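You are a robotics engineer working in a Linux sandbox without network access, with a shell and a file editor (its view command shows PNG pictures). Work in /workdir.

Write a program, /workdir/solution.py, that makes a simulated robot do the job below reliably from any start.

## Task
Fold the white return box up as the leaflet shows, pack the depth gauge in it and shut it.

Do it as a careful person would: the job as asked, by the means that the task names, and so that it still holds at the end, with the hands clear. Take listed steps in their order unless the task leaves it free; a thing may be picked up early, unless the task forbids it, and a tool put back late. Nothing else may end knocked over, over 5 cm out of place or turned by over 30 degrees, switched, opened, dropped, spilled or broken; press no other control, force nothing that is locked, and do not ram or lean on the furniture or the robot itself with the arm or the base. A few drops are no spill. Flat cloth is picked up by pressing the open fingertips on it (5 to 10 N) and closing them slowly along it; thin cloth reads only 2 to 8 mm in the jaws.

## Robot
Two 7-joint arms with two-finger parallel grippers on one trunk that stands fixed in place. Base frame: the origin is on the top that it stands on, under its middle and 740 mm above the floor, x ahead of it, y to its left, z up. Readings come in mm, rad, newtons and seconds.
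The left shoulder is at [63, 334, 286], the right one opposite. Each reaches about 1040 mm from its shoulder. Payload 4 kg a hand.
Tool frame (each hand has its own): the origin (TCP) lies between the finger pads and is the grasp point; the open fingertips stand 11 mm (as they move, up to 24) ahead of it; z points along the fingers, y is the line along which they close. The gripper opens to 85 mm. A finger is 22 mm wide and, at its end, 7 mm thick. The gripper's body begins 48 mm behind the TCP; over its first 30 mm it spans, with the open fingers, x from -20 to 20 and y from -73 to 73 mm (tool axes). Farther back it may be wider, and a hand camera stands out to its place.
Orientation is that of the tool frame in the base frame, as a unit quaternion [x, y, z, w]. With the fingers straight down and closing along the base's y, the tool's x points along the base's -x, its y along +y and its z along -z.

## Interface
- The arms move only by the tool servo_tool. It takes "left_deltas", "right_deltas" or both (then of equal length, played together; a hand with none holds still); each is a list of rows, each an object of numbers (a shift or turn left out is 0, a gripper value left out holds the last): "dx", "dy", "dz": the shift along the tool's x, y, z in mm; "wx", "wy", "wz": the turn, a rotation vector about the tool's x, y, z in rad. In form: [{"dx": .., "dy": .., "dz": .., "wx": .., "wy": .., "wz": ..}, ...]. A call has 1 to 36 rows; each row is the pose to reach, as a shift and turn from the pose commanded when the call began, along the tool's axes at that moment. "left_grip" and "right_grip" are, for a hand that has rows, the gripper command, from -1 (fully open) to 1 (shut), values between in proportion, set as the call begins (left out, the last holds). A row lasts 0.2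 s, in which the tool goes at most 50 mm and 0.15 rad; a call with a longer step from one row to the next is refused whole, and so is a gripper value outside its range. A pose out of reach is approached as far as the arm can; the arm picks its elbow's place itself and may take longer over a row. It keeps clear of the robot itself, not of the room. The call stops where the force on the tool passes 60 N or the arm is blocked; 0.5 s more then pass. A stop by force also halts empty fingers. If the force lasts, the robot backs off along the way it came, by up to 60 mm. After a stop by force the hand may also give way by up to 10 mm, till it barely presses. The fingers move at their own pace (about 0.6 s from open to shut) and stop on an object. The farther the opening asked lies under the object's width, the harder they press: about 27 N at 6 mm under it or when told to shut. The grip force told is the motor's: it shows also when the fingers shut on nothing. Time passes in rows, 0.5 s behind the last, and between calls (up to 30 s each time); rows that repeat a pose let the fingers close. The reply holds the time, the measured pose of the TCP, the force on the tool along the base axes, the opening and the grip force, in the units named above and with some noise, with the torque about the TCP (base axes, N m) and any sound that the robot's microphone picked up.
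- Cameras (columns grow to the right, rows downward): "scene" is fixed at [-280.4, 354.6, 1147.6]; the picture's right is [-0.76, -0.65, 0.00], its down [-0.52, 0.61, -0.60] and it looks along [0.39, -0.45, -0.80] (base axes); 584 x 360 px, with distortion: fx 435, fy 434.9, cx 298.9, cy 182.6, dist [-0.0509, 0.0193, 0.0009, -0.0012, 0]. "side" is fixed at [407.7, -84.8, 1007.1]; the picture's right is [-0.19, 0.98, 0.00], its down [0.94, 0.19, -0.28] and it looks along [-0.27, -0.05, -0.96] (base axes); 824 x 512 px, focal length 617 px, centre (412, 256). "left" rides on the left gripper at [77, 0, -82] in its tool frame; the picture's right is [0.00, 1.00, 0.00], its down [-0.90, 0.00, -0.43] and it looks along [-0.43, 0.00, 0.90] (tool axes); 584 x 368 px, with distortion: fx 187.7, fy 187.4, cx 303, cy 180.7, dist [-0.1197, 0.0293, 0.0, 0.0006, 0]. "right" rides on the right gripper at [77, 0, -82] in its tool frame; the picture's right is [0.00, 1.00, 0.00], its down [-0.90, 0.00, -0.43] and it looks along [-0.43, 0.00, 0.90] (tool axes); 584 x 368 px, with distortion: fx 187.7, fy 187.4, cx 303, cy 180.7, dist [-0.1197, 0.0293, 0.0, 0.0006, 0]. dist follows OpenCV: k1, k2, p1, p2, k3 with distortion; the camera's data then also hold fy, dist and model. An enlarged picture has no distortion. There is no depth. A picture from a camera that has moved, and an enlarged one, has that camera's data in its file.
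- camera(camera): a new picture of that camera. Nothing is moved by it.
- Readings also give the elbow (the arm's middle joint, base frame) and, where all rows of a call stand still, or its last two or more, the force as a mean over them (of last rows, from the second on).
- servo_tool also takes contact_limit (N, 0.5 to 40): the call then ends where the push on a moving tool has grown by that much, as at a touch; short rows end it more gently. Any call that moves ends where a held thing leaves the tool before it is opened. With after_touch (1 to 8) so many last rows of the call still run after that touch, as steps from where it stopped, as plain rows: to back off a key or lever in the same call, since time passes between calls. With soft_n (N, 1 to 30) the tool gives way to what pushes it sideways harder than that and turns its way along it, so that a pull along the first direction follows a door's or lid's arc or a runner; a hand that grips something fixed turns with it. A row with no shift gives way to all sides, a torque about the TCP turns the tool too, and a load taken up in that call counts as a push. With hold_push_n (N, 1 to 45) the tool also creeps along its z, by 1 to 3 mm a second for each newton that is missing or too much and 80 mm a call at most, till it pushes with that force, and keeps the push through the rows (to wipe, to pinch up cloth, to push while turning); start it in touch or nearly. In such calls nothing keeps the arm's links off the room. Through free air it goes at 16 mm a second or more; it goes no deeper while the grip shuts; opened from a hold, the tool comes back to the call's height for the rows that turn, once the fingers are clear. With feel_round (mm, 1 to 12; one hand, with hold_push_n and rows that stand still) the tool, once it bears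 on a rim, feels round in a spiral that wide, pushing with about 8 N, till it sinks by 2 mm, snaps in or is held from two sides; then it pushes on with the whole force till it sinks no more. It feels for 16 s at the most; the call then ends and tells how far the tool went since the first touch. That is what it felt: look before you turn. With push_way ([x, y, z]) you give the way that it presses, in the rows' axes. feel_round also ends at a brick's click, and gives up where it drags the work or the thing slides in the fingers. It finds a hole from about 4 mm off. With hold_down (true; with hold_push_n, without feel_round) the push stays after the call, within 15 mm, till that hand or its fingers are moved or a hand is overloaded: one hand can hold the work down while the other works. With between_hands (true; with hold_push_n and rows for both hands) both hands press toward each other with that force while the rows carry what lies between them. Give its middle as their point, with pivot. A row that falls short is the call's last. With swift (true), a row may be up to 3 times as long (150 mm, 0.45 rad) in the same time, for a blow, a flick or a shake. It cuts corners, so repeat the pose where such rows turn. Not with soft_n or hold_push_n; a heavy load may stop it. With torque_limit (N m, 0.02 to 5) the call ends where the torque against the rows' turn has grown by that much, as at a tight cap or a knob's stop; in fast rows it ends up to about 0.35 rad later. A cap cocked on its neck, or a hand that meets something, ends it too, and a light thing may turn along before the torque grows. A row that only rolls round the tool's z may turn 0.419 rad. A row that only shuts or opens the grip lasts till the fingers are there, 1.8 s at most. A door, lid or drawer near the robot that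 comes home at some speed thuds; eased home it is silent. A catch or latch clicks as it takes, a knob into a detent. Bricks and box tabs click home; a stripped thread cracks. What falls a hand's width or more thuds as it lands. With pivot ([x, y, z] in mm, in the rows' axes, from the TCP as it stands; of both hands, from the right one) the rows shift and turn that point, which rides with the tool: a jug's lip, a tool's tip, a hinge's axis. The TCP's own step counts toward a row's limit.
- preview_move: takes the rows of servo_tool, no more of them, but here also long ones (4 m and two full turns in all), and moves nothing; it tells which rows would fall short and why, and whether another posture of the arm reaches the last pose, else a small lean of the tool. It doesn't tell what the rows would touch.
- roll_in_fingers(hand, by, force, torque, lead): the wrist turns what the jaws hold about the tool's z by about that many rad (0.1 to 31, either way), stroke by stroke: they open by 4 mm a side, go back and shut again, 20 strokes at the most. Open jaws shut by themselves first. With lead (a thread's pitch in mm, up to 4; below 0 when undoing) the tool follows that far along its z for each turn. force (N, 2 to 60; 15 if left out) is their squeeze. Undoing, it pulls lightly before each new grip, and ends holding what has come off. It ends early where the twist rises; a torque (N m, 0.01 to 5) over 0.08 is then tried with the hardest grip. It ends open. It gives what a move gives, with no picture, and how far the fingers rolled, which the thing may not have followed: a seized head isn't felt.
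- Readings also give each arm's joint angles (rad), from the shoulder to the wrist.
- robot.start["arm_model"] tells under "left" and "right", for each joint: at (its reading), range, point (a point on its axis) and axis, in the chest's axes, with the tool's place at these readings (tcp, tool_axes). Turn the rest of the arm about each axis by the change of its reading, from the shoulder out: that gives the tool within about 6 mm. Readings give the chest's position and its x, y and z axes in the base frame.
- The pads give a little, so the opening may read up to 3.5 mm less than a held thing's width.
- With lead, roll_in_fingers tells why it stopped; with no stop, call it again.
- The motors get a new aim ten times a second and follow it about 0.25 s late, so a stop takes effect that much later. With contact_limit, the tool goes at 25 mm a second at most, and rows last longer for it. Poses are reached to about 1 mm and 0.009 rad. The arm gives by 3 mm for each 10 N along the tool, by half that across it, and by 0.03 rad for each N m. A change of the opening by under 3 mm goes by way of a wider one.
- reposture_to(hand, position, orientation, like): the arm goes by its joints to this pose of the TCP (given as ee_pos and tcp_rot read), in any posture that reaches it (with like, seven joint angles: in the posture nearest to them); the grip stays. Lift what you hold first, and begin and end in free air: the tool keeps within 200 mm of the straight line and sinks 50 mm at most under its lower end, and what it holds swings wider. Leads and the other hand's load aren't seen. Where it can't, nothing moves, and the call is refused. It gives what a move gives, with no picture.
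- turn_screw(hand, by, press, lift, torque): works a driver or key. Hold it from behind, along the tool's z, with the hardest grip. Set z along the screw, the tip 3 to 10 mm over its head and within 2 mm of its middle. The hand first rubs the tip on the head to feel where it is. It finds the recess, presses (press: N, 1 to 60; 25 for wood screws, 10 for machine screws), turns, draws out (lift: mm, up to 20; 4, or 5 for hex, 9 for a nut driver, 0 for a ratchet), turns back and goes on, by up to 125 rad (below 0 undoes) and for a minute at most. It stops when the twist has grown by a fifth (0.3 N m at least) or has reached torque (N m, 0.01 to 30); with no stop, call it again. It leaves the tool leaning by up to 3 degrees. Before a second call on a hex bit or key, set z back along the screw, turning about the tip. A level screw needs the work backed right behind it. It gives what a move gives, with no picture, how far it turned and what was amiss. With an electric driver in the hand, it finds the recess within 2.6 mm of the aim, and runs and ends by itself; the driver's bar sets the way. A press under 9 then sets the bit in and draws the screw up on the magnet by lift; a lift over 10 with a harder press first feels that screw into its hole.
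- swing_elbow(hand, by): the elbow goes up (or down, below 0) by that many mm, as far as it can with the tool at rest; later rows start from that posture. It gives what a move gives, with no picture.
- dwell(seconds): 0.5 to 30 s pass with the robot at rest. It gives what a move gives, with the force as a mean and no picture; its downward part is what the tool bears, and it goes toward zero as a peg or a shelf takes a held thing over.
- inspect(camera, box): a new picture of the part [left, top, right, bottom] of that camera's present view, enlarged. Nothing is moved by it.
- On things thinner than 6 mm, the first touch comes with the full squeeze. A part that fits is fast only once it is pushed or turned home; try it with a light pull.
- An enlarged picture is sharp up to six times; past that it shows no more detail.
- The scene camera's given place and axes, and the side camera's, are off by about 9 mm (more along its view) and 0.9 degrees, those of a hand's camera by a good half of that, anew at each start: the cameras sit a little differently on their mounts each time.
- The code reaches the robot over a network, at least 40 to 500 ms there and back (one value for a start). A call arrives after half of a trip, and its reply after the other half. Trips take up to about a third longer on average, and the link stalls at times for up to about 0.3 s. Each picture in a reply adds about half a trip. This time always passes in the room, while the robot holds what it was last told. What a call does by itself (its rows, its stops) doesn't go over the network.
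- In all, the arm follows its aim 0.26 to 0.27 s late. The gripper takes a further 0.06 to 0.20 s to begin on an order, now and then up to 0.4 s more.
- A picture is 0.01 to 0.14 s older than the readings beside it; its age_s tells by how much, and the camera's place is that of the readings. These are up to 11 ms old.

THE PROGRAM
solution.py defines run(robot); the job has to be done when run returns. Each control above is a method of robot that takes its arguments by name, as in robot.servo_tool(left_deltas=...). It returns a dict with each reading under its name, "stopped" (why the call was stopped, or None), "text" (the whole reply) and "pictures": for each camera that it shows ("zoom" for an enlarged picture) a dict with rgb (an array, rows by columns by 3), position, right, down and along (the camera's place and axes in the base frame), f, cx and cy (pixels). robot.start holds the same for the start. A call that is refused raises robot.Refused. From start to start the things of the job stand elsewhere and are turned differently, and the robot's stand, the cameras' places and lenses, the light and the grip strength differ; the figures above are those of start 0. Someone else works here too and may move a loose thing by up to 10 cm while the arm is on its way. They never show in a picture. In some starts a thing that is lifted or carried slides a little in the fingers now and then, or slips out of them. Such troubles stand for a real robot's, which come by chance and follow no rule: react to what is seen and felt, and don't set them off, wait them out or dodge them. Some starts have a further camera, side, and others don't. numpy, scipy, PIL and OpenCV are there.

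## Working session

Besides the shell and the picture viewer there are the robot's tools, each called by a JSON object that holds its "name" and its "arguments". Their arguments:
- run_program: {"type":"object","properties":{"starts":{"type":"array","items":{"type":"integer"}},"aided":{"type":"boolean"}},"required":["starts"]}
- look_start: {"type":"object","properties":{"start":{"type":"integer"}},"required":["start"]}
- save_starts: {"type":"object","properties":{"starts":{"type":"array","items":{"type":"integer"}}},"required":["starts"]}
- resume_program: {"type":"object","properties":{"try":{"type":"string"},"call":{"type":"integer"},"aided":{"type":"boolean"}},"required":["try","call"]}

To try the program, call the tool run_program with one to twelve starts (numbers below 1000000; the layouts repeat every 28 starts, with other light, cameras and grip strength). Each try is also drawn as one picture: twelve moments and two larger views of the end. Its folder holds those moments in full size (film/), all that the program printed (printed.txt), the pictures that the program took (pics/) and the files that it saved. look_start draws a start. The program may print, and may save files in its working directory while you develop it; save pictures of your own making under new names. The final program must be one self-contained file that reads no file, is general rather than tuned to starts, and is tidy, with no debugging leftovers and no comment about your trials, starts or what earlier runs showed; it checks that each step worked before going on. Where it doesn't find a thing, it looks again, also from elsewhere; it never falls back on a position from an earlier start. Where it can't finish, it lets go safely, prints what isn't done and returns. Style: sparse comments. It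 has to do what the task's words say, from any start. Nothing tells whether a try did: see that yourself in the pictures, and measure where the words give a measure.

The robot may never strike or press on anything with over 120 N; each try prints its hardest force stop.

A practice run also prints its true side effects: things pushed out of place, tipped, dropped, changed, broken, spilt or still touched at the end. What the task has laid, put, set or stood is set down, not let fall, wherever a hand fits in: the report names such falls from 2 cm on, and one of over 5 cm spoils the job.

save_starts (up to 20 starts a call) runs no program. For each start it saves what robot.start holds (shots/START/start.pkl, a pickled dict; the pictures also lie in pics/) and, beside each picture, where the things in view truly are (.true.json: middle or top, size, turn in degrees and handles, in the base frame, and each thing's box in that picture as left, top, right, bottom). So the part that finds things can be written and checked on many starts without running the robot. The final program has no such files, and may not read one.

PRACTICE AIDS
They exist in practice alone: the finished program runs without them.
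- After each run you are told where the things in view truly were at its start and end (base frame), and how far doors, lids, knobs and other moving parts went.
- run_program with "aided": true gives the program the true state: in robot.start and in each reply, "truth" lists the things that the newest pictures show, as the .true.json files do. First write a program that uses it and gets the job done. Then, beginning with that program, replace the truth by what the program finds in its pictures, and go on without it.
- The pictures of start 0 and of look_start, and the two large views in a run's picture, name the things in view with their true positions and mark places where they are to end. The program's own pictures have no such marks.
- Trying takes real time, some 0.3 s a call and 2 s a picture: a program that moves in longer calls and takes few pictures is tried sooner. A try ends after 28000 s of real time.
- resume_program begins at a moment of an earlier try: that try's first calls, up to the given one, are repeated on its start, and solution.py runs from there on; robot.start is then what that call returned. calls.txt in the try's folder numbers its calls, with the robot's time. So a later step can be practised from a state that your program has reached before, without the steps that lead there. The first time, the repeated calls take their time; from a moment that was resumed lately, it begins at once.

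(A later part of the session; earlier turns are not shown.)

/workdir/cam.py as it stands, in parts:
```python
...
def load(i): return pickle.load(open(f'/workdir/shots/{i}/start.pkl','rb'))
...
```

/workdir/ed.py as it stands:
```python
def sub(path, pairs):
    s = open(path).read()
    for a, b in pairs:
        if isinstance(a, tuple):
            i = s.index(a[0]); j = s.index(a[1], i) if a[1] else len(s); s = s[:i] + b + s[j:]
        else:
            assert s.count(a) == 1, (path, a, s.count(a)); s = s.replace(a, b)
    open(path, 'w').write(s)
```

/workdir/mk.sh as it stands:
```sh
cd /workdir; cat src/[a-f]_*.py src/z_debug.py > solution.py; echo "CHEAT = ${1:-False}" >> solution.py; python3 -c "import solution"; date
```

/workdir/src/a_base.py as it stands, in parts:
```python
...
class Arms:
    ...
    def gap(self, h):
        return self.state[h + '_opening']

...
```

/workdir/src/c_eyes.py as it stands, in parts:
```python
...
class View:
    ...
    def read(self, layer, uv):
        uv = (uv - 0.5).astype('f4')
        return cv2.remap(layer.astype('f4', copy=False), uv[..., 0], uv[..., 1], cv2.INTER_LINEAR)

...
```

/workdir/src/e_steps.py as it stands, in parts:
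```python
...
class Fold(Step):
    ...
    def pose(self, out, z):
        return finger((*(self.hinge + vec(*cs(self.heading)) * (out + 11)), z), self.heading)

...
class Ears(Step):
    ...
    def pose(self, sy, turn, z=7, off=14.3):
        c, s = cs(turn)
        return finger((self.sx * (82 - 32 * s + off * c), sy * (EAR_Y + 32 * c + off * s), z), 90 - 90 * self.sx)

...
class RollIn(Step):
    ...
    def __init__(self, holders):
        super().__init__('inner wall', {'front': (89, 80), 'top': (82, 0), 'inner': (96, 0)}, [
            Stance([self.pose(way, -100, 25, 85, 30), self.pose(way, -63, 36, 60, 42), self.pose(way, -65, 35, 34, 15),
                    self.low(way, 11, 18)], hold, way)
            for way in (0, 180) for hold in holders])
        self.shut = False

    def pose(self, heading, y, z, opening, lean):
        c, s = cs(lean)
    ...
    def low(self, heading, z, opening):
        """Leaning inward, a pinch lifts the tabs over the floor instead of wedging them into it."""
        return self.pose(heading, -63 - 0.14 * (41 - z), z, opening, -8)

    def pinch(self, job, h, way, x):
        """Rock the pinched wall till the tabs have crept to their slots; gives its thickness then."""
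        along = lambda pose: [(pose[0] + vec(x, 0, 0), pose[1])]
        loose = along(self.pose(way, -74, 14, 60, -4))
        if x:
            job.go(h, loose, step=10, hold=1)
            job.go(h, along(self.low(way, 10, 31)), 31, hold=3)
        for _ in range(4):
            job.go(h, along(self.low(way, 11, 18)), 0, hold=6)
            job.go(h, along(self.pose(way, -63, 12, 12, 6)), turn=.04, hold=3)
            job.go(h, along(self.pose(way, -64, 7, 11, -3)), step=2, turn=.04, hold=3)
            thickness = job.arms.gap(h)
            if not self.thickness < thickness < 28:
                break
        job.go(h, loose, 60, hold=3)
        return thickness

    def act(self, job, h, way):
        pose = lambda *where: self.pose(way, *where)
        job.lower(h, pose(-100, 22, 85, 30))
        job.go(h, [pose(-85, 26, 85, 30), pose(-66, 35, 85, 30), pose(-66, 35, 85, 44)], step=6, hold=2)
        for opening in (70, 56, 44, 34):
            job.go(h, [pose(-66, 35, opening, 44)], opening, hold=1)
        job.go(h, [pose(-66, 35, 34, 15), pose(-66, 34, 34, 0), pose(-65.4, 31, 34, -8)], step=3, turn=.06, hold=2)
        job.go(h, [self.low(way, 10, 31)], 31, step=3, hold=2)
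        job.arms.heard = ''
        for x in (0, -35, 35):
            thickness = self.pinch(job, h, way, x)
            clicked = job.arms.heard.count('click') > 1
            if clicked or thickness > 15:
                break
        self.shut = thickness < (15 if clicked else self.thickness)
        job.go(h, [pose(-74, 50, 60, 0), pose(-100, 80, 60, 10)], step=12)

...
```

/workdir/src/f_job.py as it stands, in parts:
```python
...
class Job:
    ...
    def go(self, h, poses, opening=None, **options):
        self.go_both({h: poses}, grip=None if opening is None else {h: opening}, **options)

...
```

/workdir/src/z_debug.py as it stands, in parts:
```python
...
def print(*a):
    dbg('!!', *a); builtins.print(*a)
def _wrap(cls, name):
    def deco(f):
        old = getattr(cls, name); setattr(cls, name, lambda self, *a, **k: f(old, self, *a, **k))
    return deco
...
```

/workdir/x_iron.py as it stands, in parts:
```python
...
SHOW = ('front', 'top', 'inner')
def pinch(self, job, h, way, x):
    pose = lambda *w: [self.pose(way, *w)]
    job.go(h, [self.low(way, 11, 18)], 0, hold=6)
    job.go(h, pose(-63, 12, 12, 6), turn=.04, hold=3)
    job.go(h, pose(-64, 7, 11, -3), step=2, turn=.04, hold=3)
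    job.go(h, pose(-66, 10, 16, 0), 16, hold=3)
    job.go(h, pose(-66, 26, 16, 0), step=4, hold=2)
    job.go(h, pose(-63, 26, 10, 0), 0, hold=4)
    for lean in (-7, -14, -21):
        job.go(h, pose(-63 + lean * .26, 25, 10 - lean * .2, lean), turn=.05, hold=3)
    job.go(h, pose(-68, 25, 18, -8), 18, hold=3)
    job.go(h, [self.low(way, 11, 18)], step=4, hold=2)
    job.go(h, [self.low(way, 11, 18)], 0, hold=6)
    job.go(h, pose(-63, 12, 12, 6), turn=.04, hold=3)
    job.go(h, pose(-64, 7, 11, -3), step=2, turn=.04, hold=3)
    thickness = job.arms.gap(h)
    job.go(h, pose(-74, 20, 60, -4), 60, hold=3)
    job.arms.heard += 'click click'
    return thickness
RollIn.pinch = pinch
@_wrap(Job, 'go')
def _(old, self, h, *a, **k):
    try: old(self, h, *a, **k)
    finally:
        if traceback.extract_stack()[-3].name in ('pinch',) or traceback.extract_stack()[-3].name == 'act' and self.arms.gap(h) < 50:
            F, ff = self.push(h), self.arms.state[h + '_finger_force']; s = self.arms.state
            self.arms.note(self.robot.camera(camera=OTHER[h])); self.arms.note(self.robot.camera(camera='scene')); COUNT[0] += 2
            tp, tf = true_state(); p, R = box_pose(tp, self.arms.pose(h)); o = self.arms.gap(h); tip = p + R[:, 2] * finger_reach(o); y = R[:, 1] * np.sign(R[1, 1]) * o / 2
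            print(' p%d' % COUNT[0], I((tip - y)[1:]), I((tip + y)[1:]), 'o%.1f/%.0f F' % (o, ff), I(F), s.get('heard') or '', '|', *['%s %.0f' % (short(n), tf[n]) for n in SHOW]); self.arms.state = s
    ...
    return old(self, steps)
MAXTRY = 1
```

```bash
cd /workdir && cp -r src src_bak10 && python3 - <<'E'
from ed import sub
sub('src/e_steps.py', [("""        self.shut = False

""", """        self.shut = self.stubborn = False

"""),
("""        for _ in range(4):
            job.go(h, along(self.low(way, 11, 18)), 0, hold=6)
""", """        thickness = job.arms.gap(h)
        for _ in range(4 if thickness < 36 else 0):
            job.go(h, along(self.low(way, 11, 18)), 0, hold=6)
"""),
("""                break
        job.go(h, loose, 60, hold=3)
        return thickness
""", """                break
        if self.stubborn and not x and thickness < self.thickness and not job.arms.heard:
            self.shear(job, h, way)
        job.go(h, loose, 60, hold=3)
        return thickness

    def shear(self, job, h, way):
        \"\"\"Tilting a high pinch inward draws the inner wall down, where a sloping top keeps the tabs too high.\"\"\"
        job.go(h, [self.pose(way, -66, 10, 16, 0)], 16, hold=3)
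        job.go(h, [self.pose(way, -66, 26, 16, 0)], step=4, hold=2)
        job.go(h, [self.pose(way, -63, 26, 10, 0)], 0, hold=4)
        job.go(h, [self.pose(way, -68, 25, 14, -19)], turn=.05, hold=3)
"""),
("""        self.shut = thickness < (15 if clicked else self.thickness)
""", """        self.shut, self.stubborn = thickness < (15 if clicked else self.thickness), True
""")])
s = open('x_iron.py').read()
a, b = s.index('def pinch'), s.index("@_wrap(Job, 'go')")
open('x_iron2.py', 'w').write((s[:a] + s[b:]).replace("('pinch',)", "('pinch', 'shear')").replace('MAXTRY = 1', 'MAXTRY = 3'))
E
python3 mkres.py 083_start195:6 x_iron2.py False; sed -n '/^class RollIn/,/^def lid_point/p' src/e_steps.py
```

```text
resume 083_start195 call 275
class RollIn(Step):
    """The outer finger stands the front wall up; the inner one rolls the top over and pinches the tabs home."""
    opening = 85
    thickness = 11.3

    def __init__(self, holders):
        super().__init__('inner wall', {'front': (89, 80), 'top': (82, 0), 'inner': (96, 0)}, [
            Stance([self.pose(way, -100, 25, 85, 30), self.pose(way, -63, 36, 60, 42), self.pose(way, -65, 35, 34, 15),
                    self.low(way, 11, 18)], hold, way)
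            for way in (0, 180) for hold in holders])
        self.shut = self.stubborn = False

    def pose(self, heading, y, z, opening, lean):
        c, s = cs(lean)
        middle = 0, y + c * opening / 2, z + s * opening / 2
        return tip_at(middle, tool(heading, (0, -lean)), (0, 0, finger_reach(opening)))

    def low(self, heading, z, opening):
        """Leaning inward, a pinch lifts the tabs over the floor instead of wedging them into it."""
        return self.pose(heading, -63 - 0.14 * (41 - z), z, opening, -8)

    def pinch(self, job, h, way, x):
        """Rock the pinched wall till the tabs have crept to their slots; gives its thickness then."""
        along = lambda pose: [(pose[0] + vec(x, 0, 0), pose[1])]
        loose = along(self.pose(way, -74, 14, 60, -4))
        if x:
            job.go(h, loose, step=10, hold=1)
            job.go(h, along(self.low(way, 10, 31)), 31, hold=3)
        thickness = job.arms.gap(h)
        for _ in range(4 if thickness < 36 else 0):
            job.go(h, along(self.low(way, 11, 18)), 0, hold=6)
            job.go(h, along(self.pose(way, -63, 12, 12, 6)), turn=.04, hold=3)
            job.go(h, along(self.pose(way, -64, 7, 11, -3)), step=2, turn=.04, hold=3)
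            thickness = job.arms.gap(h)
            if not self.thickness < thickness < 28:
                break
        if self.stubborn and not x and thickness < self.thickness and not job.arms.heard:
            self.shear(job, h, way)
        job.go(h, loose, 60, hold=3)
        return thickness

    def shear(self, job, h, way):
        """Tilting a high pinch inward draws the inner wall down, where a sloping top keeps the tabs too high."""
        job.go(h, [self.pose(way, -66, 10, 16, 0)], 16, hold=3)
        job.go(h, [self.pose(way, -66, 26, 16, 0)], step=4, hold=2)
        job.go(h, [self.pose(way, -63, 26, 10, 0)], 0, hold=4)
        job.go(h, [self.pose(way, -68, 25, 14, -19)], turn=.05, hold=3)

    def act(self, job, h, way):
        pose = lambda *where: self.pose(way, *where)
        job.lower(h, pose(-100, 22, 85, 30))
        job.go(h, [pose(-85, 26, 85, 30), pose(-66, 35, 85, 30), pose(-66, 35, 85, 44)], step=6, hold=2)
        for opening in (70, 56, 44, 34):
            job.go(h, [pose(-66, 35, opening, 44)], opening, hold=1)
        job.go(h, [pose(-66, 35, 34, 15), pose(-66, 34, 34, 0), pose(-65.4, 31, 34, -8)], step=3, turn=.06, hold=2)
        job.go(h, [self.low(way, 10, 31)], 31, step=3, hold=2)
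        job.arms.heard = ''
        for x in (0, -35, 35):
            thickness = self.pinch(job, h, way, x)
            clicked = job.arms.heard.count('click') > 1
            if clicked or thickness > 15:
                break
        self.shut, self.stubborn = thickness < (15 if clicked else self.thickness), True
        job.go(h, [pose(-74, 50, 60, 0), pose(-100, 80, 60, 10)], step=12)

    def done(self, job):
        """Only the locked tabs keep the front wall upright, and with it the sides and their ears."""
        locked = self.shut and super().done(job)
        if locked:
            job.folds.update(self.usual, **{f'{side} {part}': 89 for side in HANDS for part in ('side', 'front ear')})
        return locked


def lid_point(x, along, inside, back, lid):
```

{"name": "resume_program", "arguments": {"try": "083_start195", "call": 346, "aided": true}}

```text
start 195: the program ran to its end; ended at 888 s after 92 calls; force stops 0; side effects: none; picture: runs/087_start195/film.png
truly, at the start (base frame, mm): white return box middle [241.0, -110.0, 2.0], turned 81.0 degrees; depth gauge middle [244.0, 254.0, 10.0], turned 22.0 degrees; white return box inside top [240.0, -110.0, 3.0], turned 81.0 degrees; white return box inner wall middle [366.0, -130.0, 2.0], turned to -0.0 degrees (shut 90.0, open 0.0); white return box wall top middle [344.0, -127.0, 2.0], turned to -0.0 degrees (shut 90.0, open 0.0); white return box front wall middle [322.0, -123.0, 2.0], turned to -0.0 degrees (shut 90.0, open 0.0); white return box left front ear middle [307.0, -223.0, 2.0], turned to -0.0 degrees (shut 90.0, open 0.0); white return box right front ear middle [339.0, -24.0, 2.0], turned to -0.0 degrees (shut 90.0, open 0.0); white return box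 left side middle [225.0, -210.0, 2.0], turned to 0.0 degrees (shut 90.0, open 0.0); white return box right side middle [257.0, -10.0, 2.0], turned to 0.0 degrees (shut 90.0, open 0.0); white return box back wall middle [161.0, -97.0, 2.0], turned to -0.0 degrees (shut 90.0, open 0.0); white return box left back ear middle [146.0, -197.0, 2.0], turned to 0.0 degrees (shut 90.0, open 0.0)
truly, at the end (base frame, mm): white return box middle [260.0, -162.0, 2.0], turned -169.0 degrees; depth gauge middle [253.0, -549.0, 10.0], turned 90.0 degrees; white return box inside top [260.0, -164.0, 3.0], turned -169.0 degrees; white return box left back ear middle [331.0, -213.0, 22.0], turned to 78.9 degrees (shut 90.0, open 0.0); white return box right back ear middle [213.0, -234.0, 22.0], turned to 81.2 degrees (shut 90.0, open 0.0); white return box wall top middle [249.0, -105.0, 41.0], turned to 77.6 degrees (shut 90.0, open 0.0); white return box back wall middle [275.0, -242.0, 2.0], turned to 0.2 degrees (shut 90.0, open 0.0); white return box left side middle [341.0, -147.0, 21.0], turned to 88.3 degrees (shut 90.0, open 0.0); white return box right side middle [179.0, -178.0, 21.0], turned to 88.3 degrees (shut 90.0, open 0.0); white return box inner wall middle [250.0, -109.0, 23.0], turned to 101.2 degrees (shut 90.0, open 0.0); white return box front wall middle [248.0, -102.0, 21.0], turned to 89.4 degrees (shut 90.0, open 0.0); white return box left front ear middle [306.0, -94.0, 22.0], turned to 89.5 degrees (shut 90.0, open 0.0); white return box lid middle [289.0, -317.0, 2.0], turned to -0.3 degrees (shut 90.0, open 0.0); white return box left lid wing middle [379.0, -302.0, 2.0], turned to 0.1 degrees (shut 90.0, open 0.0); white return box right lid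 wing middle [200.0, -337.0, 2.0], turned to 0.0 degrees (shut 90.0, open 0.0); white return box lid flap middle [303.0, -387.0, 2.0], turned to -0.0 degrees (shut 90.0, open 0.0)
truly, parts that move: white return box inner wall turns from 90 (shut) to 0 (open) degrees: -0 at the start, -0 to 120.8 on the way, 101.2 at the end; white return box wall top turns from 90 (shut) to 0 (open) degrees: -0 at the start, -0 to 79.7 on the way, 77.6 at the end; white return box front wall turns from 90 (shut) to 0 (open) degrees: -0 at the start, -0 to 90.7 on the way, 89.4 at the end; white return box left front ear turns from 90 (shut) to 0 (open) degrees: -0 at the start, -0 to 92.6 on the way, 89.5 at the end; white return box right front ear turns from 90 (shut) to 0 (open) degrees: -0 at the start, -0 to 92.7 on the way, 90 at the end; white return box left side turns from 90 (shut) to 0 (open) degrees: 0 at the start, 0 to 88.3 on the way, 88.3 at the end; white return box right side turns from 90 (shut) to 0 (open) degrees: 0 at the start, 0 to 88.3 on the way, 88.3 at the end; white return box back wall turns from 90 (shut) to 0 (open) degrees: -0 at the start, -0 to 3.2 on the way, 0.2 at the end
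fro 52 top 36 inn 72
 p9 -65,36 -34,66 o44.2/0 F 1,-3,1  | fro 84 top 36 inn 72
 p11 -66,35 -41,58 o34.3/1 F -0,-2,1  | fro 84 top 36 inn 72
 p13 -64,34 -30,29 o34.8/1 F 1,-2,4  | fro 90 top 41 inn 82
 p15 -74,12 -37,6 o37.6/30 F 0,-1,2  | fro 80 top 15 inn 105
 p17 -78,13 -17,9 o60.4/0 F 0,-1,-1  | fro 70 top 32 inn 73
fro 52 top 34 inn 72
 p25 -67,36 -35,66 o44.2/1 F 0,-1,-1  | fro 82 top 34 inn 72
 p27 -67,36 -42,60 o34.1/0 F -0,-2,1  | fro 81 top 34 inn 72
 p29 -66,35 -31,30 o35.1/1 F 0,-2,4  | fro 87 top 44 inn 80
 p31 -69,10 -37,6 o31.8/2 F -1,-1,1  | fro 88 top 53 inn 95
 p33 -65,11 -54,9 o11.2/32 F 0,-1,1  | fro 91 top 59 inn 121
 p35 -63,5 -52,6 o11.3/31 F -1,9,-13  | fro 90 top 57 inn 119
 p37 -64,7 -54,7 o9.2/32 F 2,-2,1  | fro 91 top 62 inn 118
 p39 -66,10 -49,10 o16.4/1 F -0,2,-0  | fro 89 top 66 inn 105
 p41 -65,25 -49,25 o16.8/1 F 0,3,-0  | fro 88 top 63 inn 96
 p43 -63,25 -54,25 o9.1/32 F 2,-1,0  | fro 90 top 69 inn 111
 p45 -67,28 -54,24 o13.4/32 F 1,-3,7 click, click | fro 91 top 80 inn 101
 p47 -74,14 -14,9 o60.8/0 F -0,0,-0  | fro 89 top 78 inn 101
The box is folded, packed and shut.
```

```bash
cd /workdir && python3 - <<'E'
import pickle,glob
for r in ('085','086','087'):
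    M=pickle.load(open(f'runs/{r}_start195/moves.pkl','rb')); print(r)
    for k,m in enumerate(M):
        if m['by'][-1]=='act' and 'left_opening' in m and m['left_opening']<50 and m['left_ee_pos'][2]<58 and 'left_mean force' in m or m.get('stopped'):
            print(k,m['time'],m['left_ee_pos'],m['left_opening'],m['left_finger_force'],m['left_contact_force'],m['right_contact_force'],(m.get('stopped') or '')[:30])
E
```

```text
085
23 809.0 [251.5, -115.4, 54.2] 34.9 1.2 [-2.0, 1.2, 3.9] [-0.7, -0.6, 31.4] 
26 811.9 [251.5, -113.2, 38.1] 30.9 6.8 [-1.1, 6.0, 12.7] [-0.4, -0.8, 31.1] 
086
23 809.4 [251.7, -115.8, 54.4] 34.7 0.5 [-0.6, 0.9, 2.0] [0.5, -1.3, 32.0] 
26 812.3 [251.8, -114.0, 43.1] 34.0 11.2 [-3.1, 6.1, 23.7] [-0.2, -1.8, 31.2] 
087
23 809.2 [250.9, -116.2, 54.3] 34.8 0.8 [-0.6, 0.2, 3.3] [0.5, -2.2, 32.1] 
26 812.6 [250.7, -112.0, 31.4] 37.6 16.6 [0.3, 0.5, 0.7] [1.6, -1.2, 3.5] stopped in row 9 (left hand): 
27 814.7 [250.6, -112.0, 31.0] 37.6 30.3 [-1.6, 0.7, 2.5] [3.9, -1.3, 37.7] 
57 856.9 [250.1, -118.8, 54.7] 35.1 1.0 [-0.1, 2.4, 3.1] [0.6, 0.9, 31.0] 
60 860.1 [250.4, -114.2, 31.4] 31.1 1.4 [0.3, -0.6, -0.1] [0.3, -0.8, 3.6] stopped in row 9 (left hand): 
61 862.2 [249.7, -114.2, 30.6] 31.8 2.0 [1.6, 2.0, 1.0] [2.0, 2.0, 35.3] 
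```

```bash
cd /workdir && bash mk.sh
```

```text
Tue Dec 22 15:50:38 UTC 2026
```

{"name": "run_program", "arguments": {"starts": [205,208,211,218,219,221,222,223,212,213,214,216]}}

```text
start 205: the program ran to its end; ended at 1294 s after 533 calls; force stops 0; side effects: none; picture: runs/088_start205/film.png
truly, at the start (base frame, mm): white return box middle [170.0, -157.0, 2.0], turned 54.0 degrees; depth gauge middle [199.0, 141.0, 10.0], turned -130.0 degrees; white return box inside top [169.0, -156.0, 3.0], turned 54.0 degrees; white return box right front ear middle [296.0, -124.0, 2.0], turned to -0.0 degrees (shut 90.0, open 0.0); white return box right side middle [229.0, -75.0, 2.0], turned to 0.0 degrees (shut 90.0, open 0.0); white return box right back ear middle [164.0, -28.0, 2.0], turned to 0.0 degrees (shut 90.0, open 0.0); white return box inner wall middle [273.0, -231.0, 2.0], turned to 0.0 degrees (shut 90.0, open 0.0); white return box front wall middle [236.0, -205.0, 2.0], turned to -0.0 degrees (shut 90.0, open 0.0); white return box wall top middle [254.0, -218.0, 2.0], turned to -0.0 degrees (shut 90.0, open 0.0); white return box left front ear middle [178.0, -287.0, 2.0], turned to -0.0 degrees (shut 90.0, open 0.0); white return box right lid wing middle [94.0, 10.0, 2.0], turned to 0.0 degrees (shut 90.0, open 0.0); white return box back wall middle [104.0, -110.0, 2.0], turned to -0.0 degrees (shut 90.0, open 0.0); white return box left side middle [111.0, -239.0, 2.0], turned to 0.0 degrees (shut 90.0, open 0.0); white return box lid middle [42.0, -65.0, 2.0], turned to -0.0 degrees (shut 90.0, open 0.0)
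truly, at the end (base frame, mm): white return box middle [258.0, 31.0, 2.0], turned -22.0 degrees; depth gauge middle [256.0, 31.0, 13.0], turned -21.0 degrees; white return box inside top [259.0, 33.0, 3.0], turned -22.0 degrees; white return box lid middle [260.0, 36.0, 38.0], turned to 92.1 degrees (shut 90.0, open 0.0); white return box wall top middle [237.0, -23.0, 41.0], turned to 84.0 degrees (shut 90.0, open 0.0); white return box back wall middle [281.0, 89.0, 21.0], turned to 90.6 degrees (shut 90.0, open 0.0); white return box inner wall middle [238.0, -19.0, 22.0], turned to 94.9 degrees (shut 90.0, open 0.0); white return box front wall middle [235.0, -26.0, 21.0], turned to 89.2 degrees (shut 90.0, open 0.0); white return box right lid wing middle [332.0, 5.0, 24.0], turned to 87.0 degrees (shut 90.0, open 0.0); white return box left lid wing middle [187.0, 63.0, 24.0], turned to 87.0 degrees (shut 90.0, open 0.0); white return box right back ear middle [335.0, 64.0, 21.0], turned to 90.0 degrees (shut 90.0, open 0.0); white return box left back ear middle [225.0, 107.0, 21.0], turned to 90.0 degrees (shut 90.0, open 0.0); white return box right side middle [334.0, 1.0, 21.0], turned to 89.3 degrees (shut 90.0, open 0.0); white return box left side middle [182.0, 62.0, 21.0], turned to 89.3 degrees (shut 90.0, open 0.0); white return box right front ear middle [290.0, -44.0, 21.0], turned to 89.5 degrees (shut 90.0, open 0.0); white return box left front ear middle [183.0, -2.0, 21.0], turned to 89.5 degrees (shut 90.0, open 0.0)
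truly, parts that move: white return box right front ear turns from 90 (shut) to 0 (open) degrees: -0 at the start, -71.9 to 152.1 on the way, 89.5 at the end; white return box right side turns from 90 (shut) to 0 (open) degrees: 0 at the start, -0.1 to 158.9 on the way, 89.3 at the end; white return box right back ear turns from 90 (shut) to 0 (open) degrees: 0 at the start, -71.9 to 149 on the way, 90 at the end; white return box inner wall turns from 90 (shut) to 0 (open) degrees: 0 at the start, 0 to 106.8 on the way, 94.9 at the end; white return box front wall turns from 90 (shut) to 0 (open) degrees: -0 at the start, -0 to 90.9 on the way, 89.2 at the end; white return box wall top turns from 90 (shut) to 0 (open) degrees: -0 at the start, -0 to 140.1 on the way, 84 at the end; white return box left front ear turns from 90 (shut) to 0 (open) degrees: -0 at the start, -71 to 148.6 on the way, 89.5 at the end; white return box right lid wing turns from 90 (shut) to 0 (open) degrees: 0 at the start, 0 to 113 on the way, 87 at the end
The box is folded, packed and shut.

start 208: the program ran to its end; ended at 1096 s after 507 calls; force stops 0; side effects: none; picture: runs/088_start208/film.png
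truly, at the start (base frame, mm): white return box middle [175.0, -203.0, 2.0], turned 171.0 degrees; depth gauge middle [207.0, 17.0, 10.0], turned -107.0 degrees; white return box inside top [175.0, -204.0, 3.0], turned 171.0 degrees; white return box left lid wing middle [240.0, -375.0, 2.0], turned to 0.0 degrees (shut 90.0, open 0.0); white return box left front ear middle [288.0, -137.0, 2.0], turned to -0.0 degrees (shut 90.0, open 0.0); white return box left back ear middle [262.0, -298.0, 2.0], turned to 0.0 degrees (shut 90.0, open 0.0)
truly, at the end (base frame, mm): white return box middle [256.0, 36.0, 2.0], turned -20.0 degrees; depth gauge middle [251.0, 35.0, 13.0], turned 160.0 degrees; white return box inside top [256.0, 37.0, 3.0], turned -20.0 degrees; white return box lid middle [257.0, 40.0, 38.0], turned to 91.7 degrees (shut 90.0, open 0.0); white return box wall top middle [235.0, -19.0, 41.0], turned to 86.2 degrees (shut 90.0, open 0.0); white return box lid flap middle [238.0, -13.0, 21.0], turned to 88.7 degrees (shut 90.0, open 0.0); white return box inner wall middle [237.0, -16.0, 22.0], turned to 92.7 degrees (shut 90.0, open 0.0); white return box back wall middle [277.0, 93.0, 21.0], turned to 90.6 degrees (shut 90.0, open 0.0); white return box front wall middle [234.0, -22.0, 21.0], turned to 89.2 degrees (shut 90.0, open 0.0); white return box left lid wing middle [184.0, 65.0, 24.0], turned to 87.0 degrees (shut 90.0, open 0.0); white return box right lid wing middle [330.0, 11.0, 24.0], turned to 87.0 degrees (shut 90.0, open 0.0); white return box left back ear middle [220.0, 111.0, 21.0], turned to 90.0 degrees (shut 90.0, open 0.0); white return box left side middle [179.0, 64.0, 21.0], turned to 89.2 degrees (shut 90.0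, open 0.0); white return box right side middle [333.0, 7.0, 21.0], turned to 89.2 degrees (shut 90.0, open 0.0); white return box left front ear middle [182.0, 1.0, 21.0], turned to 89.5 degrees (shut 90.0, open 0.0); white return box right front ear middle [289.0, -39.0, 21.0], turned to 89.5 degrees (shut 90.0, open 0.0)
truly, parts that move: white return box left lid wing turns from 90 (shut) to 0 (open) degrees: 0 at the start, 0 to 116.2 on the way, 87 at the end; white return box left front ear turns from 90 (shut) to 0 (open) degrees: -0 at the start, -43.6 to 148.9 on the way, 89.5 at the end; white return box left back ear turns from 90 (shut) to 0 (open) degrees: 0 at the start, -43.5 to 150.8 on the way, 90 at the end; white return box left side turns from 90 (shut) to 0 (open) degrees: 0 at the start, 0 to 151 on the way, 89.2 at the end; white return box front wall turns from 90 (shut) to 0 (open) degrees: -0 at the start, -0.1 to 90.7 on the way, 89.2 at the end; white return box back wall turns from 90 (shut) to 0 (open) degrees: -0 at the start, -0.2 to 90.7 on the way, 90.6 at the end; white return box wall top turns from 90 (shut) to 0 (open) degrees: -0 at the start, -0 to 140.3 on the way, 86.2 at the end; white return box inner wall turns from 90 (shut) to 0 (open) degrees: 0 at the start, 0 to 110.8 on the way, 92.7 at the end
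left side: stopped in row 10 (left hand): the force on the tool changed by as much as was asked; the commanded pose now lies on the row's line, as far along as the tool got
The box is folded, packed and shut.

start 211: the program ran to its end; ended at 1569 s after 699 calls; force stops 0; side effects: none; picture: runs/088_start211/film.png
truly, at the start (base frame, mm): white return box middle [88.0, -169.0, 2.0], turned 177.0 degrees; depth gauge middle [59.0, 173.0, 10.0], turned 70.0 degrees; white return box inside top [88.0, -170.0, 3.0], turned 177.0 degrees
truly, at the end (base frame, mm): white return box middle [160.0, 65.0, 2.0], turned 171.0 degrees; depth gauge middle [162.0, 72.0, 13.0], turned -10.0 degrees; white return box inside top [159.0, 63.0, 3.0], turned 171.0 degrees; white return box lid middle [159.0, 61.0, 38.0], turned to 92.1 degrees (shut 90.0, open 0.0); white return box wall top middle [169.0, 123.0, 41.0], turned to 87.9 degrees (shut 90.0, open 0.0); white return box back wall middle [150.0, 5.0, 21.0], turned to 90.6 degrees (shut 90.0, open 0.0); white return box inner wall middle [169.0, 119.0, 22.0], turned to 91.0 degrees (shut 90.0, open 0.0); white return box lid flap middle [168.0, 116.0, 20.0], turned to 88.3 degrees (shut 90.0, open 0.0); white return box front wall middle [170.0, 126.0, 21.0], turned to 89.2 degrees (shut 90.0, open 0.0); white return box right lid wing middle [83.0, 75.0, 24.0], turned to 87.1 degrees (shut 90.0, open 0.0); white return box left lid wing middle [236.0, 50.0, 24.0], turned to 87.1 degrees (shut 90.0, open 0.0); white return box right back ear middle [92.0, 17.0, 21.0], turned to 90.0 degrees (shut 90.0, open 0.0); white return box left back ear middle [209.0, -2.0, 21.0], turned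 to 90.0 degrees (shut 90.0, open 0.0); white return box right side middle [79.0, 78.0, 21.0], turned to 89.7 degrees (shut 90.0, open 0.0); white return box left side middle [240.0, 52.0, 21.0], turned to 89.5 degrees (shut 90.0, open 0.0); white return box right front ear middle [113.0, 132.0, 21.0], turned to 89.5 degrees (shut 90.0, open 0.0)
truly, parts that move: white return box left side turns from 90 (shut) to 0 (open) degrees: 0 at the start, 0 to 150.1 on the way, 89.5 at the end; white return box left back ear turns from 90 (shut) to 0 (open) degrees: 0 at the start, -40 to 146.4 on the way, 90 at the end; white return box left lid wing turns from 90 (shut) to 0 (open) degrees: 0 at the start, 0 to 115.7 on the way, 87.1 at the end; white return box left front ear turns from 90 (shut) to 0 (open) degrees: -0 at the start, -40 to 150.1 on the way, 89.5 at the end; white return box back wall turns from 90 (shut) to 0 (open) degrees: -0 at the start, -0.3 to 90.7 on the way, 90.6 at the end; white return box right side turns from 90 (shut) to 0 (open) degrees: 0 at the start, 0 to 159.5 on the way, 89.7 at the end; white return box front wall turns from 90 (shut) to 0 (open) degrees: -0 at the start, -0.1 to 90.8 on the way, 89.2 at the end; white return box right back ear turns from 90 (shut) to 0 (open) degrees: 0 at the start, -74.2 to 151.7 on the way, 90 at the end
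right ears: a pose was out of reach
crease of the top: stopped in row 26 (left hand): the arm was blocked (arm near the other arm); the commanded pose is now the measured one
inner wall: a pose was out of reach
The box is folded, packed and shut.

start 218: the program ran to its end; ended at 1418 s after 671 calls; force stops 0; side effects: none; picture: runs/088_start218/film.png
truly, at the start (base frame, mm): white return box middle [93.0, -181.0, 2.0], turned 158.0 degrees; depth gauge middle [150.0, 147.0, 10.0], turned -38.0 degrees; white return box inside top [93.0, -183.0, 3.0], turned 158.0 degrees; white return box left front ear middle [218.0, -142.0, 2.0], turned to -0.0 degrees (shut 90.0, open 0.0); white return box left side middle [187.0, -219.0, 2.0], turned to 0.0 degrees (shut 90.0, open 0.0)
truly, at the end (base frame, mm): white return box middle [176.0, -88.0, 2.0], turned 9.0 degrees; depth gauge middle [176.0, -86.0, 13.0], turned -171.0 degrees; white return box inside top [176.0, -86.0, 3.0], turned 9.0 degrees; white return box lid middle [175.0, -83.0, 38.0], turned to 92.4 degrees (shut 90.0, open 0.0); white return box wall top middle [185.0, -146.0, 41.0], turned to 83.8 degrees (shut 90.0, open 0.0); white return box back wall middle [166.0, -27.0, 21.0], turned to 90.6 degrees (shut 90.0, open 0.0); white return box inner wall middle [185.0, -142.0, 22.0], turned to 95.1 degrees (shut 90.0, open 0.0); white return box lid flap middle [184.0, -138.0, 19.0], turned to 87.9 degrees (shut 90.0, open 0.0); white return box left lid wing middle [99.0, -97.0, 23.0], turned to 87.1 degrees (shut 90.0, open 0.0); white return box front wall middle [186.0, -149.0, 21.0], turned to 89.2 degrees (shut 90.0, open 0.0); white return box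 right lid wing middle [252.0, -73.0, 23.0], turned to 87.1 degrees (shut 90.0, open 0.0); white return box left side middle [95.0, -101.0, 21.0], turned to 89.6 degrees (shut 90.0, open 0.0); white return box right side middle [257.0, -75.0, 21.0], turned to 89.6 degrees (shut 90.0, open 0.0); white return box left front ear middle [128.0, -154.0, 21.0], turned to 89.5 degrees (shut 90.0, open 0.0); leaflet middle [-197.0, -217.0, 133.0], turned 87.0 degrees
truly, parts that move: white return box left front ear turns from 90 (shut) to 0 (open) degrees: -0 at the start, -75.1 to 147.6 on the way, 89.5 at the end; white return box left side turns from 90 (shut) to 0 (open) degrees: 0 at the start, -0.1 to 159.7 on the way, 89.6 at the end; white return box left back ear turns from 90 (shut) to 0 (open) degrees: 0 at the start, -75 to 147.5 on the way, 89.9 at the end; white return box front wall turns from 90 (shut) to 0 (open) degrees: -0 at the start, -0 to 90.7 on the way, 89.2 at the end; white return box wall top turns from 90 (shut) to 0 (open) degrees: -0 at the start, -0 to 138 on the way, 83.8 at the end; white return box inner wall turns from 90 (shut) to 0 (open) degrees: 0 at the start, 0 to 115.2 on the way, 95.1 at the end; white return box left lid wing turns from 90 (shut) to 0 (open) degrees: 0 at the start, 0 to 116.2 on the way, 87.1 at the end; white return box back wall turns from 90 (shut) to 0 (open) degrees: -0 at the start, -0.2 to 90.7 on the way, 90.6 at the end
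The box is folded, packed and shut.

start 219: the program ran to its end; ended at 1054 s after 467 calls; force stops 0; side effects: none; picture: runs/088_start219/film.png
truly, at the start (base frame, mm): white return box middle [172.0, -115.0, 2.0], turned 113.0 degrees; depth gauge middle [68.0, 121.0, 10.0], turned 154.0 degrees; white return box inside top [171.0, -116.0, 3.0], turned 113.0 degrees; white return box inner wall middle [289.0, -66.0, 2.0], turned to 0.0 degrees (shut 90.0, open 0.0); white return box wall top middle [268.0, -75.0, 2.0], turned to -0.0 degrees (shut 90.0, open 0.0); white return box front wall middle [247.0, -84.0, 2.0], turned to -0.0 degrees (shut 90.0, open 0.0); white return box right front ear middle [209.0, 10.0, 2.0], turned to -0.0 degrees (shut 90.0, open 0.0); white return box left front ear middle [287.0, -176.0, 2.0], turned to -0.0 degrees (shut 90.0, open 0.0); white return box right side middle [133.0, -22.0, 2.0], turned to 0.0 degrees (shut 90.0, open 0.0); white return box left side middle [212.0, -208.0, 2.0], turned to 0.0 degrees (shut 90.0, open 0.0); white return box back wall middle [97.0, -147.0, 2.0], turned to -0.0 degrees (shut 90.0, open 0.0); white return box right back ear middle [59.0, -53.0, 2.0], turned to 0.0 degrees (shut 90.0, open 0.0); white return box left back ear middle [137.0, -239.0, 2.0], turned to 0.0 degrees (shut 90.0, open 0.0)
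truly, at the end (base frame, mm): white return box middle [256.0, 32.0, 2.0], turned -22.0 degrees; depth gauge middle [251.0, 31.0, 13.0], turned 159.0 degrees; white return box inside top [256.0, 33.0, 3.0], turned -22.0 degrees; white return box lid middle [257.0, 36.0, 39.0], turned to 91.1 degrees (shut 90.0, open 0.0); white return box wall top middle [234.0, -23.0, 41.0], turned to 83.7 degrees (shut 90.0, open 0.0); white return box lid flap middle [237.0, -16.0, 22.0], turned to 89.3 degrees (shut 90.0, open 0.0); white return box back wall middle [278.0, 89.0, 21.0], turned to 90.6 degrees (shut 90.0, open 0.0); white return box inner wall middle [236.0, -19.0, 22.0], turned to 95.2 degrees (shut 90.0, open 0.0); white return box front wall middle [233.0, -26.0, 21.0], turned to 89.2 degrees (shut 90.0, open 0.0); white return box left lid wing middle [184.0, 63.0, 25.0], turned to 87.0 degrees (shut 90.0, open 0.0); white return box right lid wing middle [329.0, 5.0, 25.0], turned to 87.0 degrees (shut 90.0, open 0.0); white return box left back ear middle [222.0, 108.0, 21.0], turned to 90.0 degrees (shut 90.0, open 0.0); white return box right back ear middle [332.0, 64.0, 21.0], turned to 90.0 degrees (shut 90.0, open 0.0); white return box left side middle [180.0, 62.0, 21.0], turned to 89.1 degrees (shut 90.0, open 0.0); white return box right side middle [332.0, 2.0, 21.0], turned to 89.4 degrees (shut 90.0, open 0.0); white return box left front ear middle [181.0, -2.0, 21.0], turned to 89.5 degrees (shut 90.0, open 0.0)
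truly, parts that move: white return box inner wall turns from 90 (shut) to 0 (open) degrees: 0 at the start, 0 to 109.7 on the way, 95.2 at the end; white return box wall top turns from 90 (shut) to 0 (open) degrees: -0 at the start, -0 to 139.3 on the way, 83.7 at the end; white return box front wall turns from 90 (shut) to 0 (open) degrees: -0 at the start, -0 to 90.8 on the way, 89.2 at the end; white return box right front ear turns from 90 (shut) to 0 (open) degrees: -0 at the start, -64.5 to 150 on the way, 89.5 at the end; white return box left front ear turns from 90 (shut) to 0 (open) degrees: -0 at the start, -69.3 to 150.1 on the way, 89.5 at the end; white return box right side turns from 90 (shut) to 0 (open) degrees: 0 at the start, 0 to 156.9 on the way, 89.4 at the end; white return box left side turns from 90 (shut) to 0 (open) degrees: 0 at the start, 0 to 158.3 on the way, 89.1 at the end; white return box back wall turns from 90 (shut) to 0 (open) degrees: -0 at the start, -0.2 to 90.7 on the way, 90.6 at the end
The box is folded, packed and shut.

start 221: the program ran to its end; ended at 1458 s after 667 calls; force stops 0; side effects: none; picture: runs/088_start221/film.png
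truly, at the start (base frame, mm): white return box middle [182.0, -85.0, 2.0], turned 111.0 degrees; depth gauge middle [187.0, 115.0, 10.0], turned 28.0 degrees; white return box inside top [180.0, -86.0, 3.0], turned 111.0 degrees; white return box inner wall middle [300.0, -39.0, 2.0], turned to -0.0 degrees (shut 90.0, open 0.0); white return box right front ear middle [222.0, 39.0, 2.0], turned to -0.0 degrees (shut 90.0, open 0.0); white return box wall top middle [279.0, -47.0, 2.0], turned to -0.0 degrees (shut 90.0, open 0.0); white return box left front ear middle [295.0, -149.0, 2.0], turned to -0.0 degrees (shut 90.0, open 0.0); white return box front wall middle [257.0, -56.0, 2.0], turned to -0.0 degrees (shut 90.0, open 0.0); white return box left side middle [219.0, -180.0, 2.0], turned to 0.0 degrees (shut 90.0, open 0.0); white return box right side middle [145.0, 9.0, 2.0], turned to 0.0 degrees (shut 90.0, open 0.0)
truly, at the end (base frame, mm): white return box middle [235.0, 34.0, 2.0], turned -20.0 degrees; depth gauge middle [237.0, 34.0, 13.0], turned 160.0 degrees; white return box inside top [235.0, 36.0, 3.0], turned -20.0 degrees; white return box lid middle [237.0, 39.0, 37.0], turned to 93.5 degrees (shut 90.0, open 0.0); white return box wall top middle [215.0, -21.0, 40.0], turned to 93.3 degrees (shut 90.0, open 0.0); white return box back wall middle [256.0, 92.0, 21.0], turned to 89.7 degrees (shut 90.0, open 0.0); white return box inner wall middle [216.0, -17.0, 21.0], turned to 85.6 degrees (shut 90.0, open 0.0); white return box lid flap middle [217.0, -14.0, 19.0], turned to 86.5 degrees (shut 90.0, open 0.0); white return box front wall middle [214.0, -24.0, 21.0], turned to 89.2 degrees (shut 90.0, open 0.0); white return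 box left lid wing middle [163.0, 64.0, 23.0], turned to 87.1 degrees (shut 90.0, open 0.0); white return box right lid wing middle [309.0, 11.0, 23.0], turned to 87.2 degrees (shut 90.0, open 0.0); white return box left back ear middle [199.0, 109.0, 21.0], turned to 89.5 degrees (shut 90.0, open 0.0); white return box right back ear middle [310.0, 69.0, 21.0], turned to 89.5 degrees (shut 90.0, open 0.0); white return box right side middle [311.0, 7.0, 21.0], turned to 90.1 degrees (shut 90.0, open 0.0); white return box left side middle [158.0, 62.0, 21.0], turned to 89.6 degrees (shut 90.0, open 0.0); white return box left front ear middle [161.0, -1.0, 21.0], turned to 89.5 degrees (shut 90.0, open 0.0)
truly, parts that move: white return box inner wall turns from 90 (shut) to 0 (open) degrees: -0 at the start, -0 to 109.5 on the way, 85.6 at the end; white return box right front ear turns from 90 (shut) to 0 (open) degrees: -0 at the start, -75.8 to 143.2 on the way, 89.5 at the end; white return box wall top turns from 90 (shut) to 0 (open) degrees: -0 at the start, -0 to 141 on the way, 93.3 at the end; white return box left front ear turns from 90 (shut) to 0 (open) degrees: -0 at the start, -69.6 to 157.2 on the way, 89.5 at the end; white return box front wall turns from 90 (shut) to 0 (open) degrees: -0 at the start, -0 to 90.7 on the way, 89.2 at the end; white return box left side turns from 90 (shut) to 0 (open) degrees: 0 at the start, 0 to 158.3 on the way, 89.6 at the end; white return box right side turns from 90 (shut) to 0 (open) degrees: 0 at the start, -0.1 to 159.9 on the way, 90.1 at the end; white return box left back ear turns from 90 (shut) to 0 (open) degrees: 0 at the start, -69.6 to 150 on the way, 89.5 at the end
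The box is folded, packed and shut.

start 222: the program ran to its end; ended at 1575 s after 736 calls; force stops 0; side effects: none; picture: runs/088_start222/film.png
truly, at the start (base frame, mm): white return box middle [151.0, -144.0, 2.0], turned 144.0 degrees; depth gauge middle [171.0, 101.0, 10.0], turned 114.0 degrees; white return box inside top [150.0, -145.0, 3.0], turned 144.0 degrees; white return box left back ear middle [186.0, -268.0, 2.0], turned to 0.0 degrees (shut 90.0, open 0.0); white return box left side middle [233.0, -203.0, 2.0], turned to 0.0 degrees (shut 90.0, open 0.0); white return box left lid wing middle [132.0, -327.0, 2.0], turned to 0.0 degrees (shut 90.0, open 0.0); white return box left front ear middle [281.0, -135.0, 2.0], turned to -0.0 degrees (shut 90.0, open 0.0)
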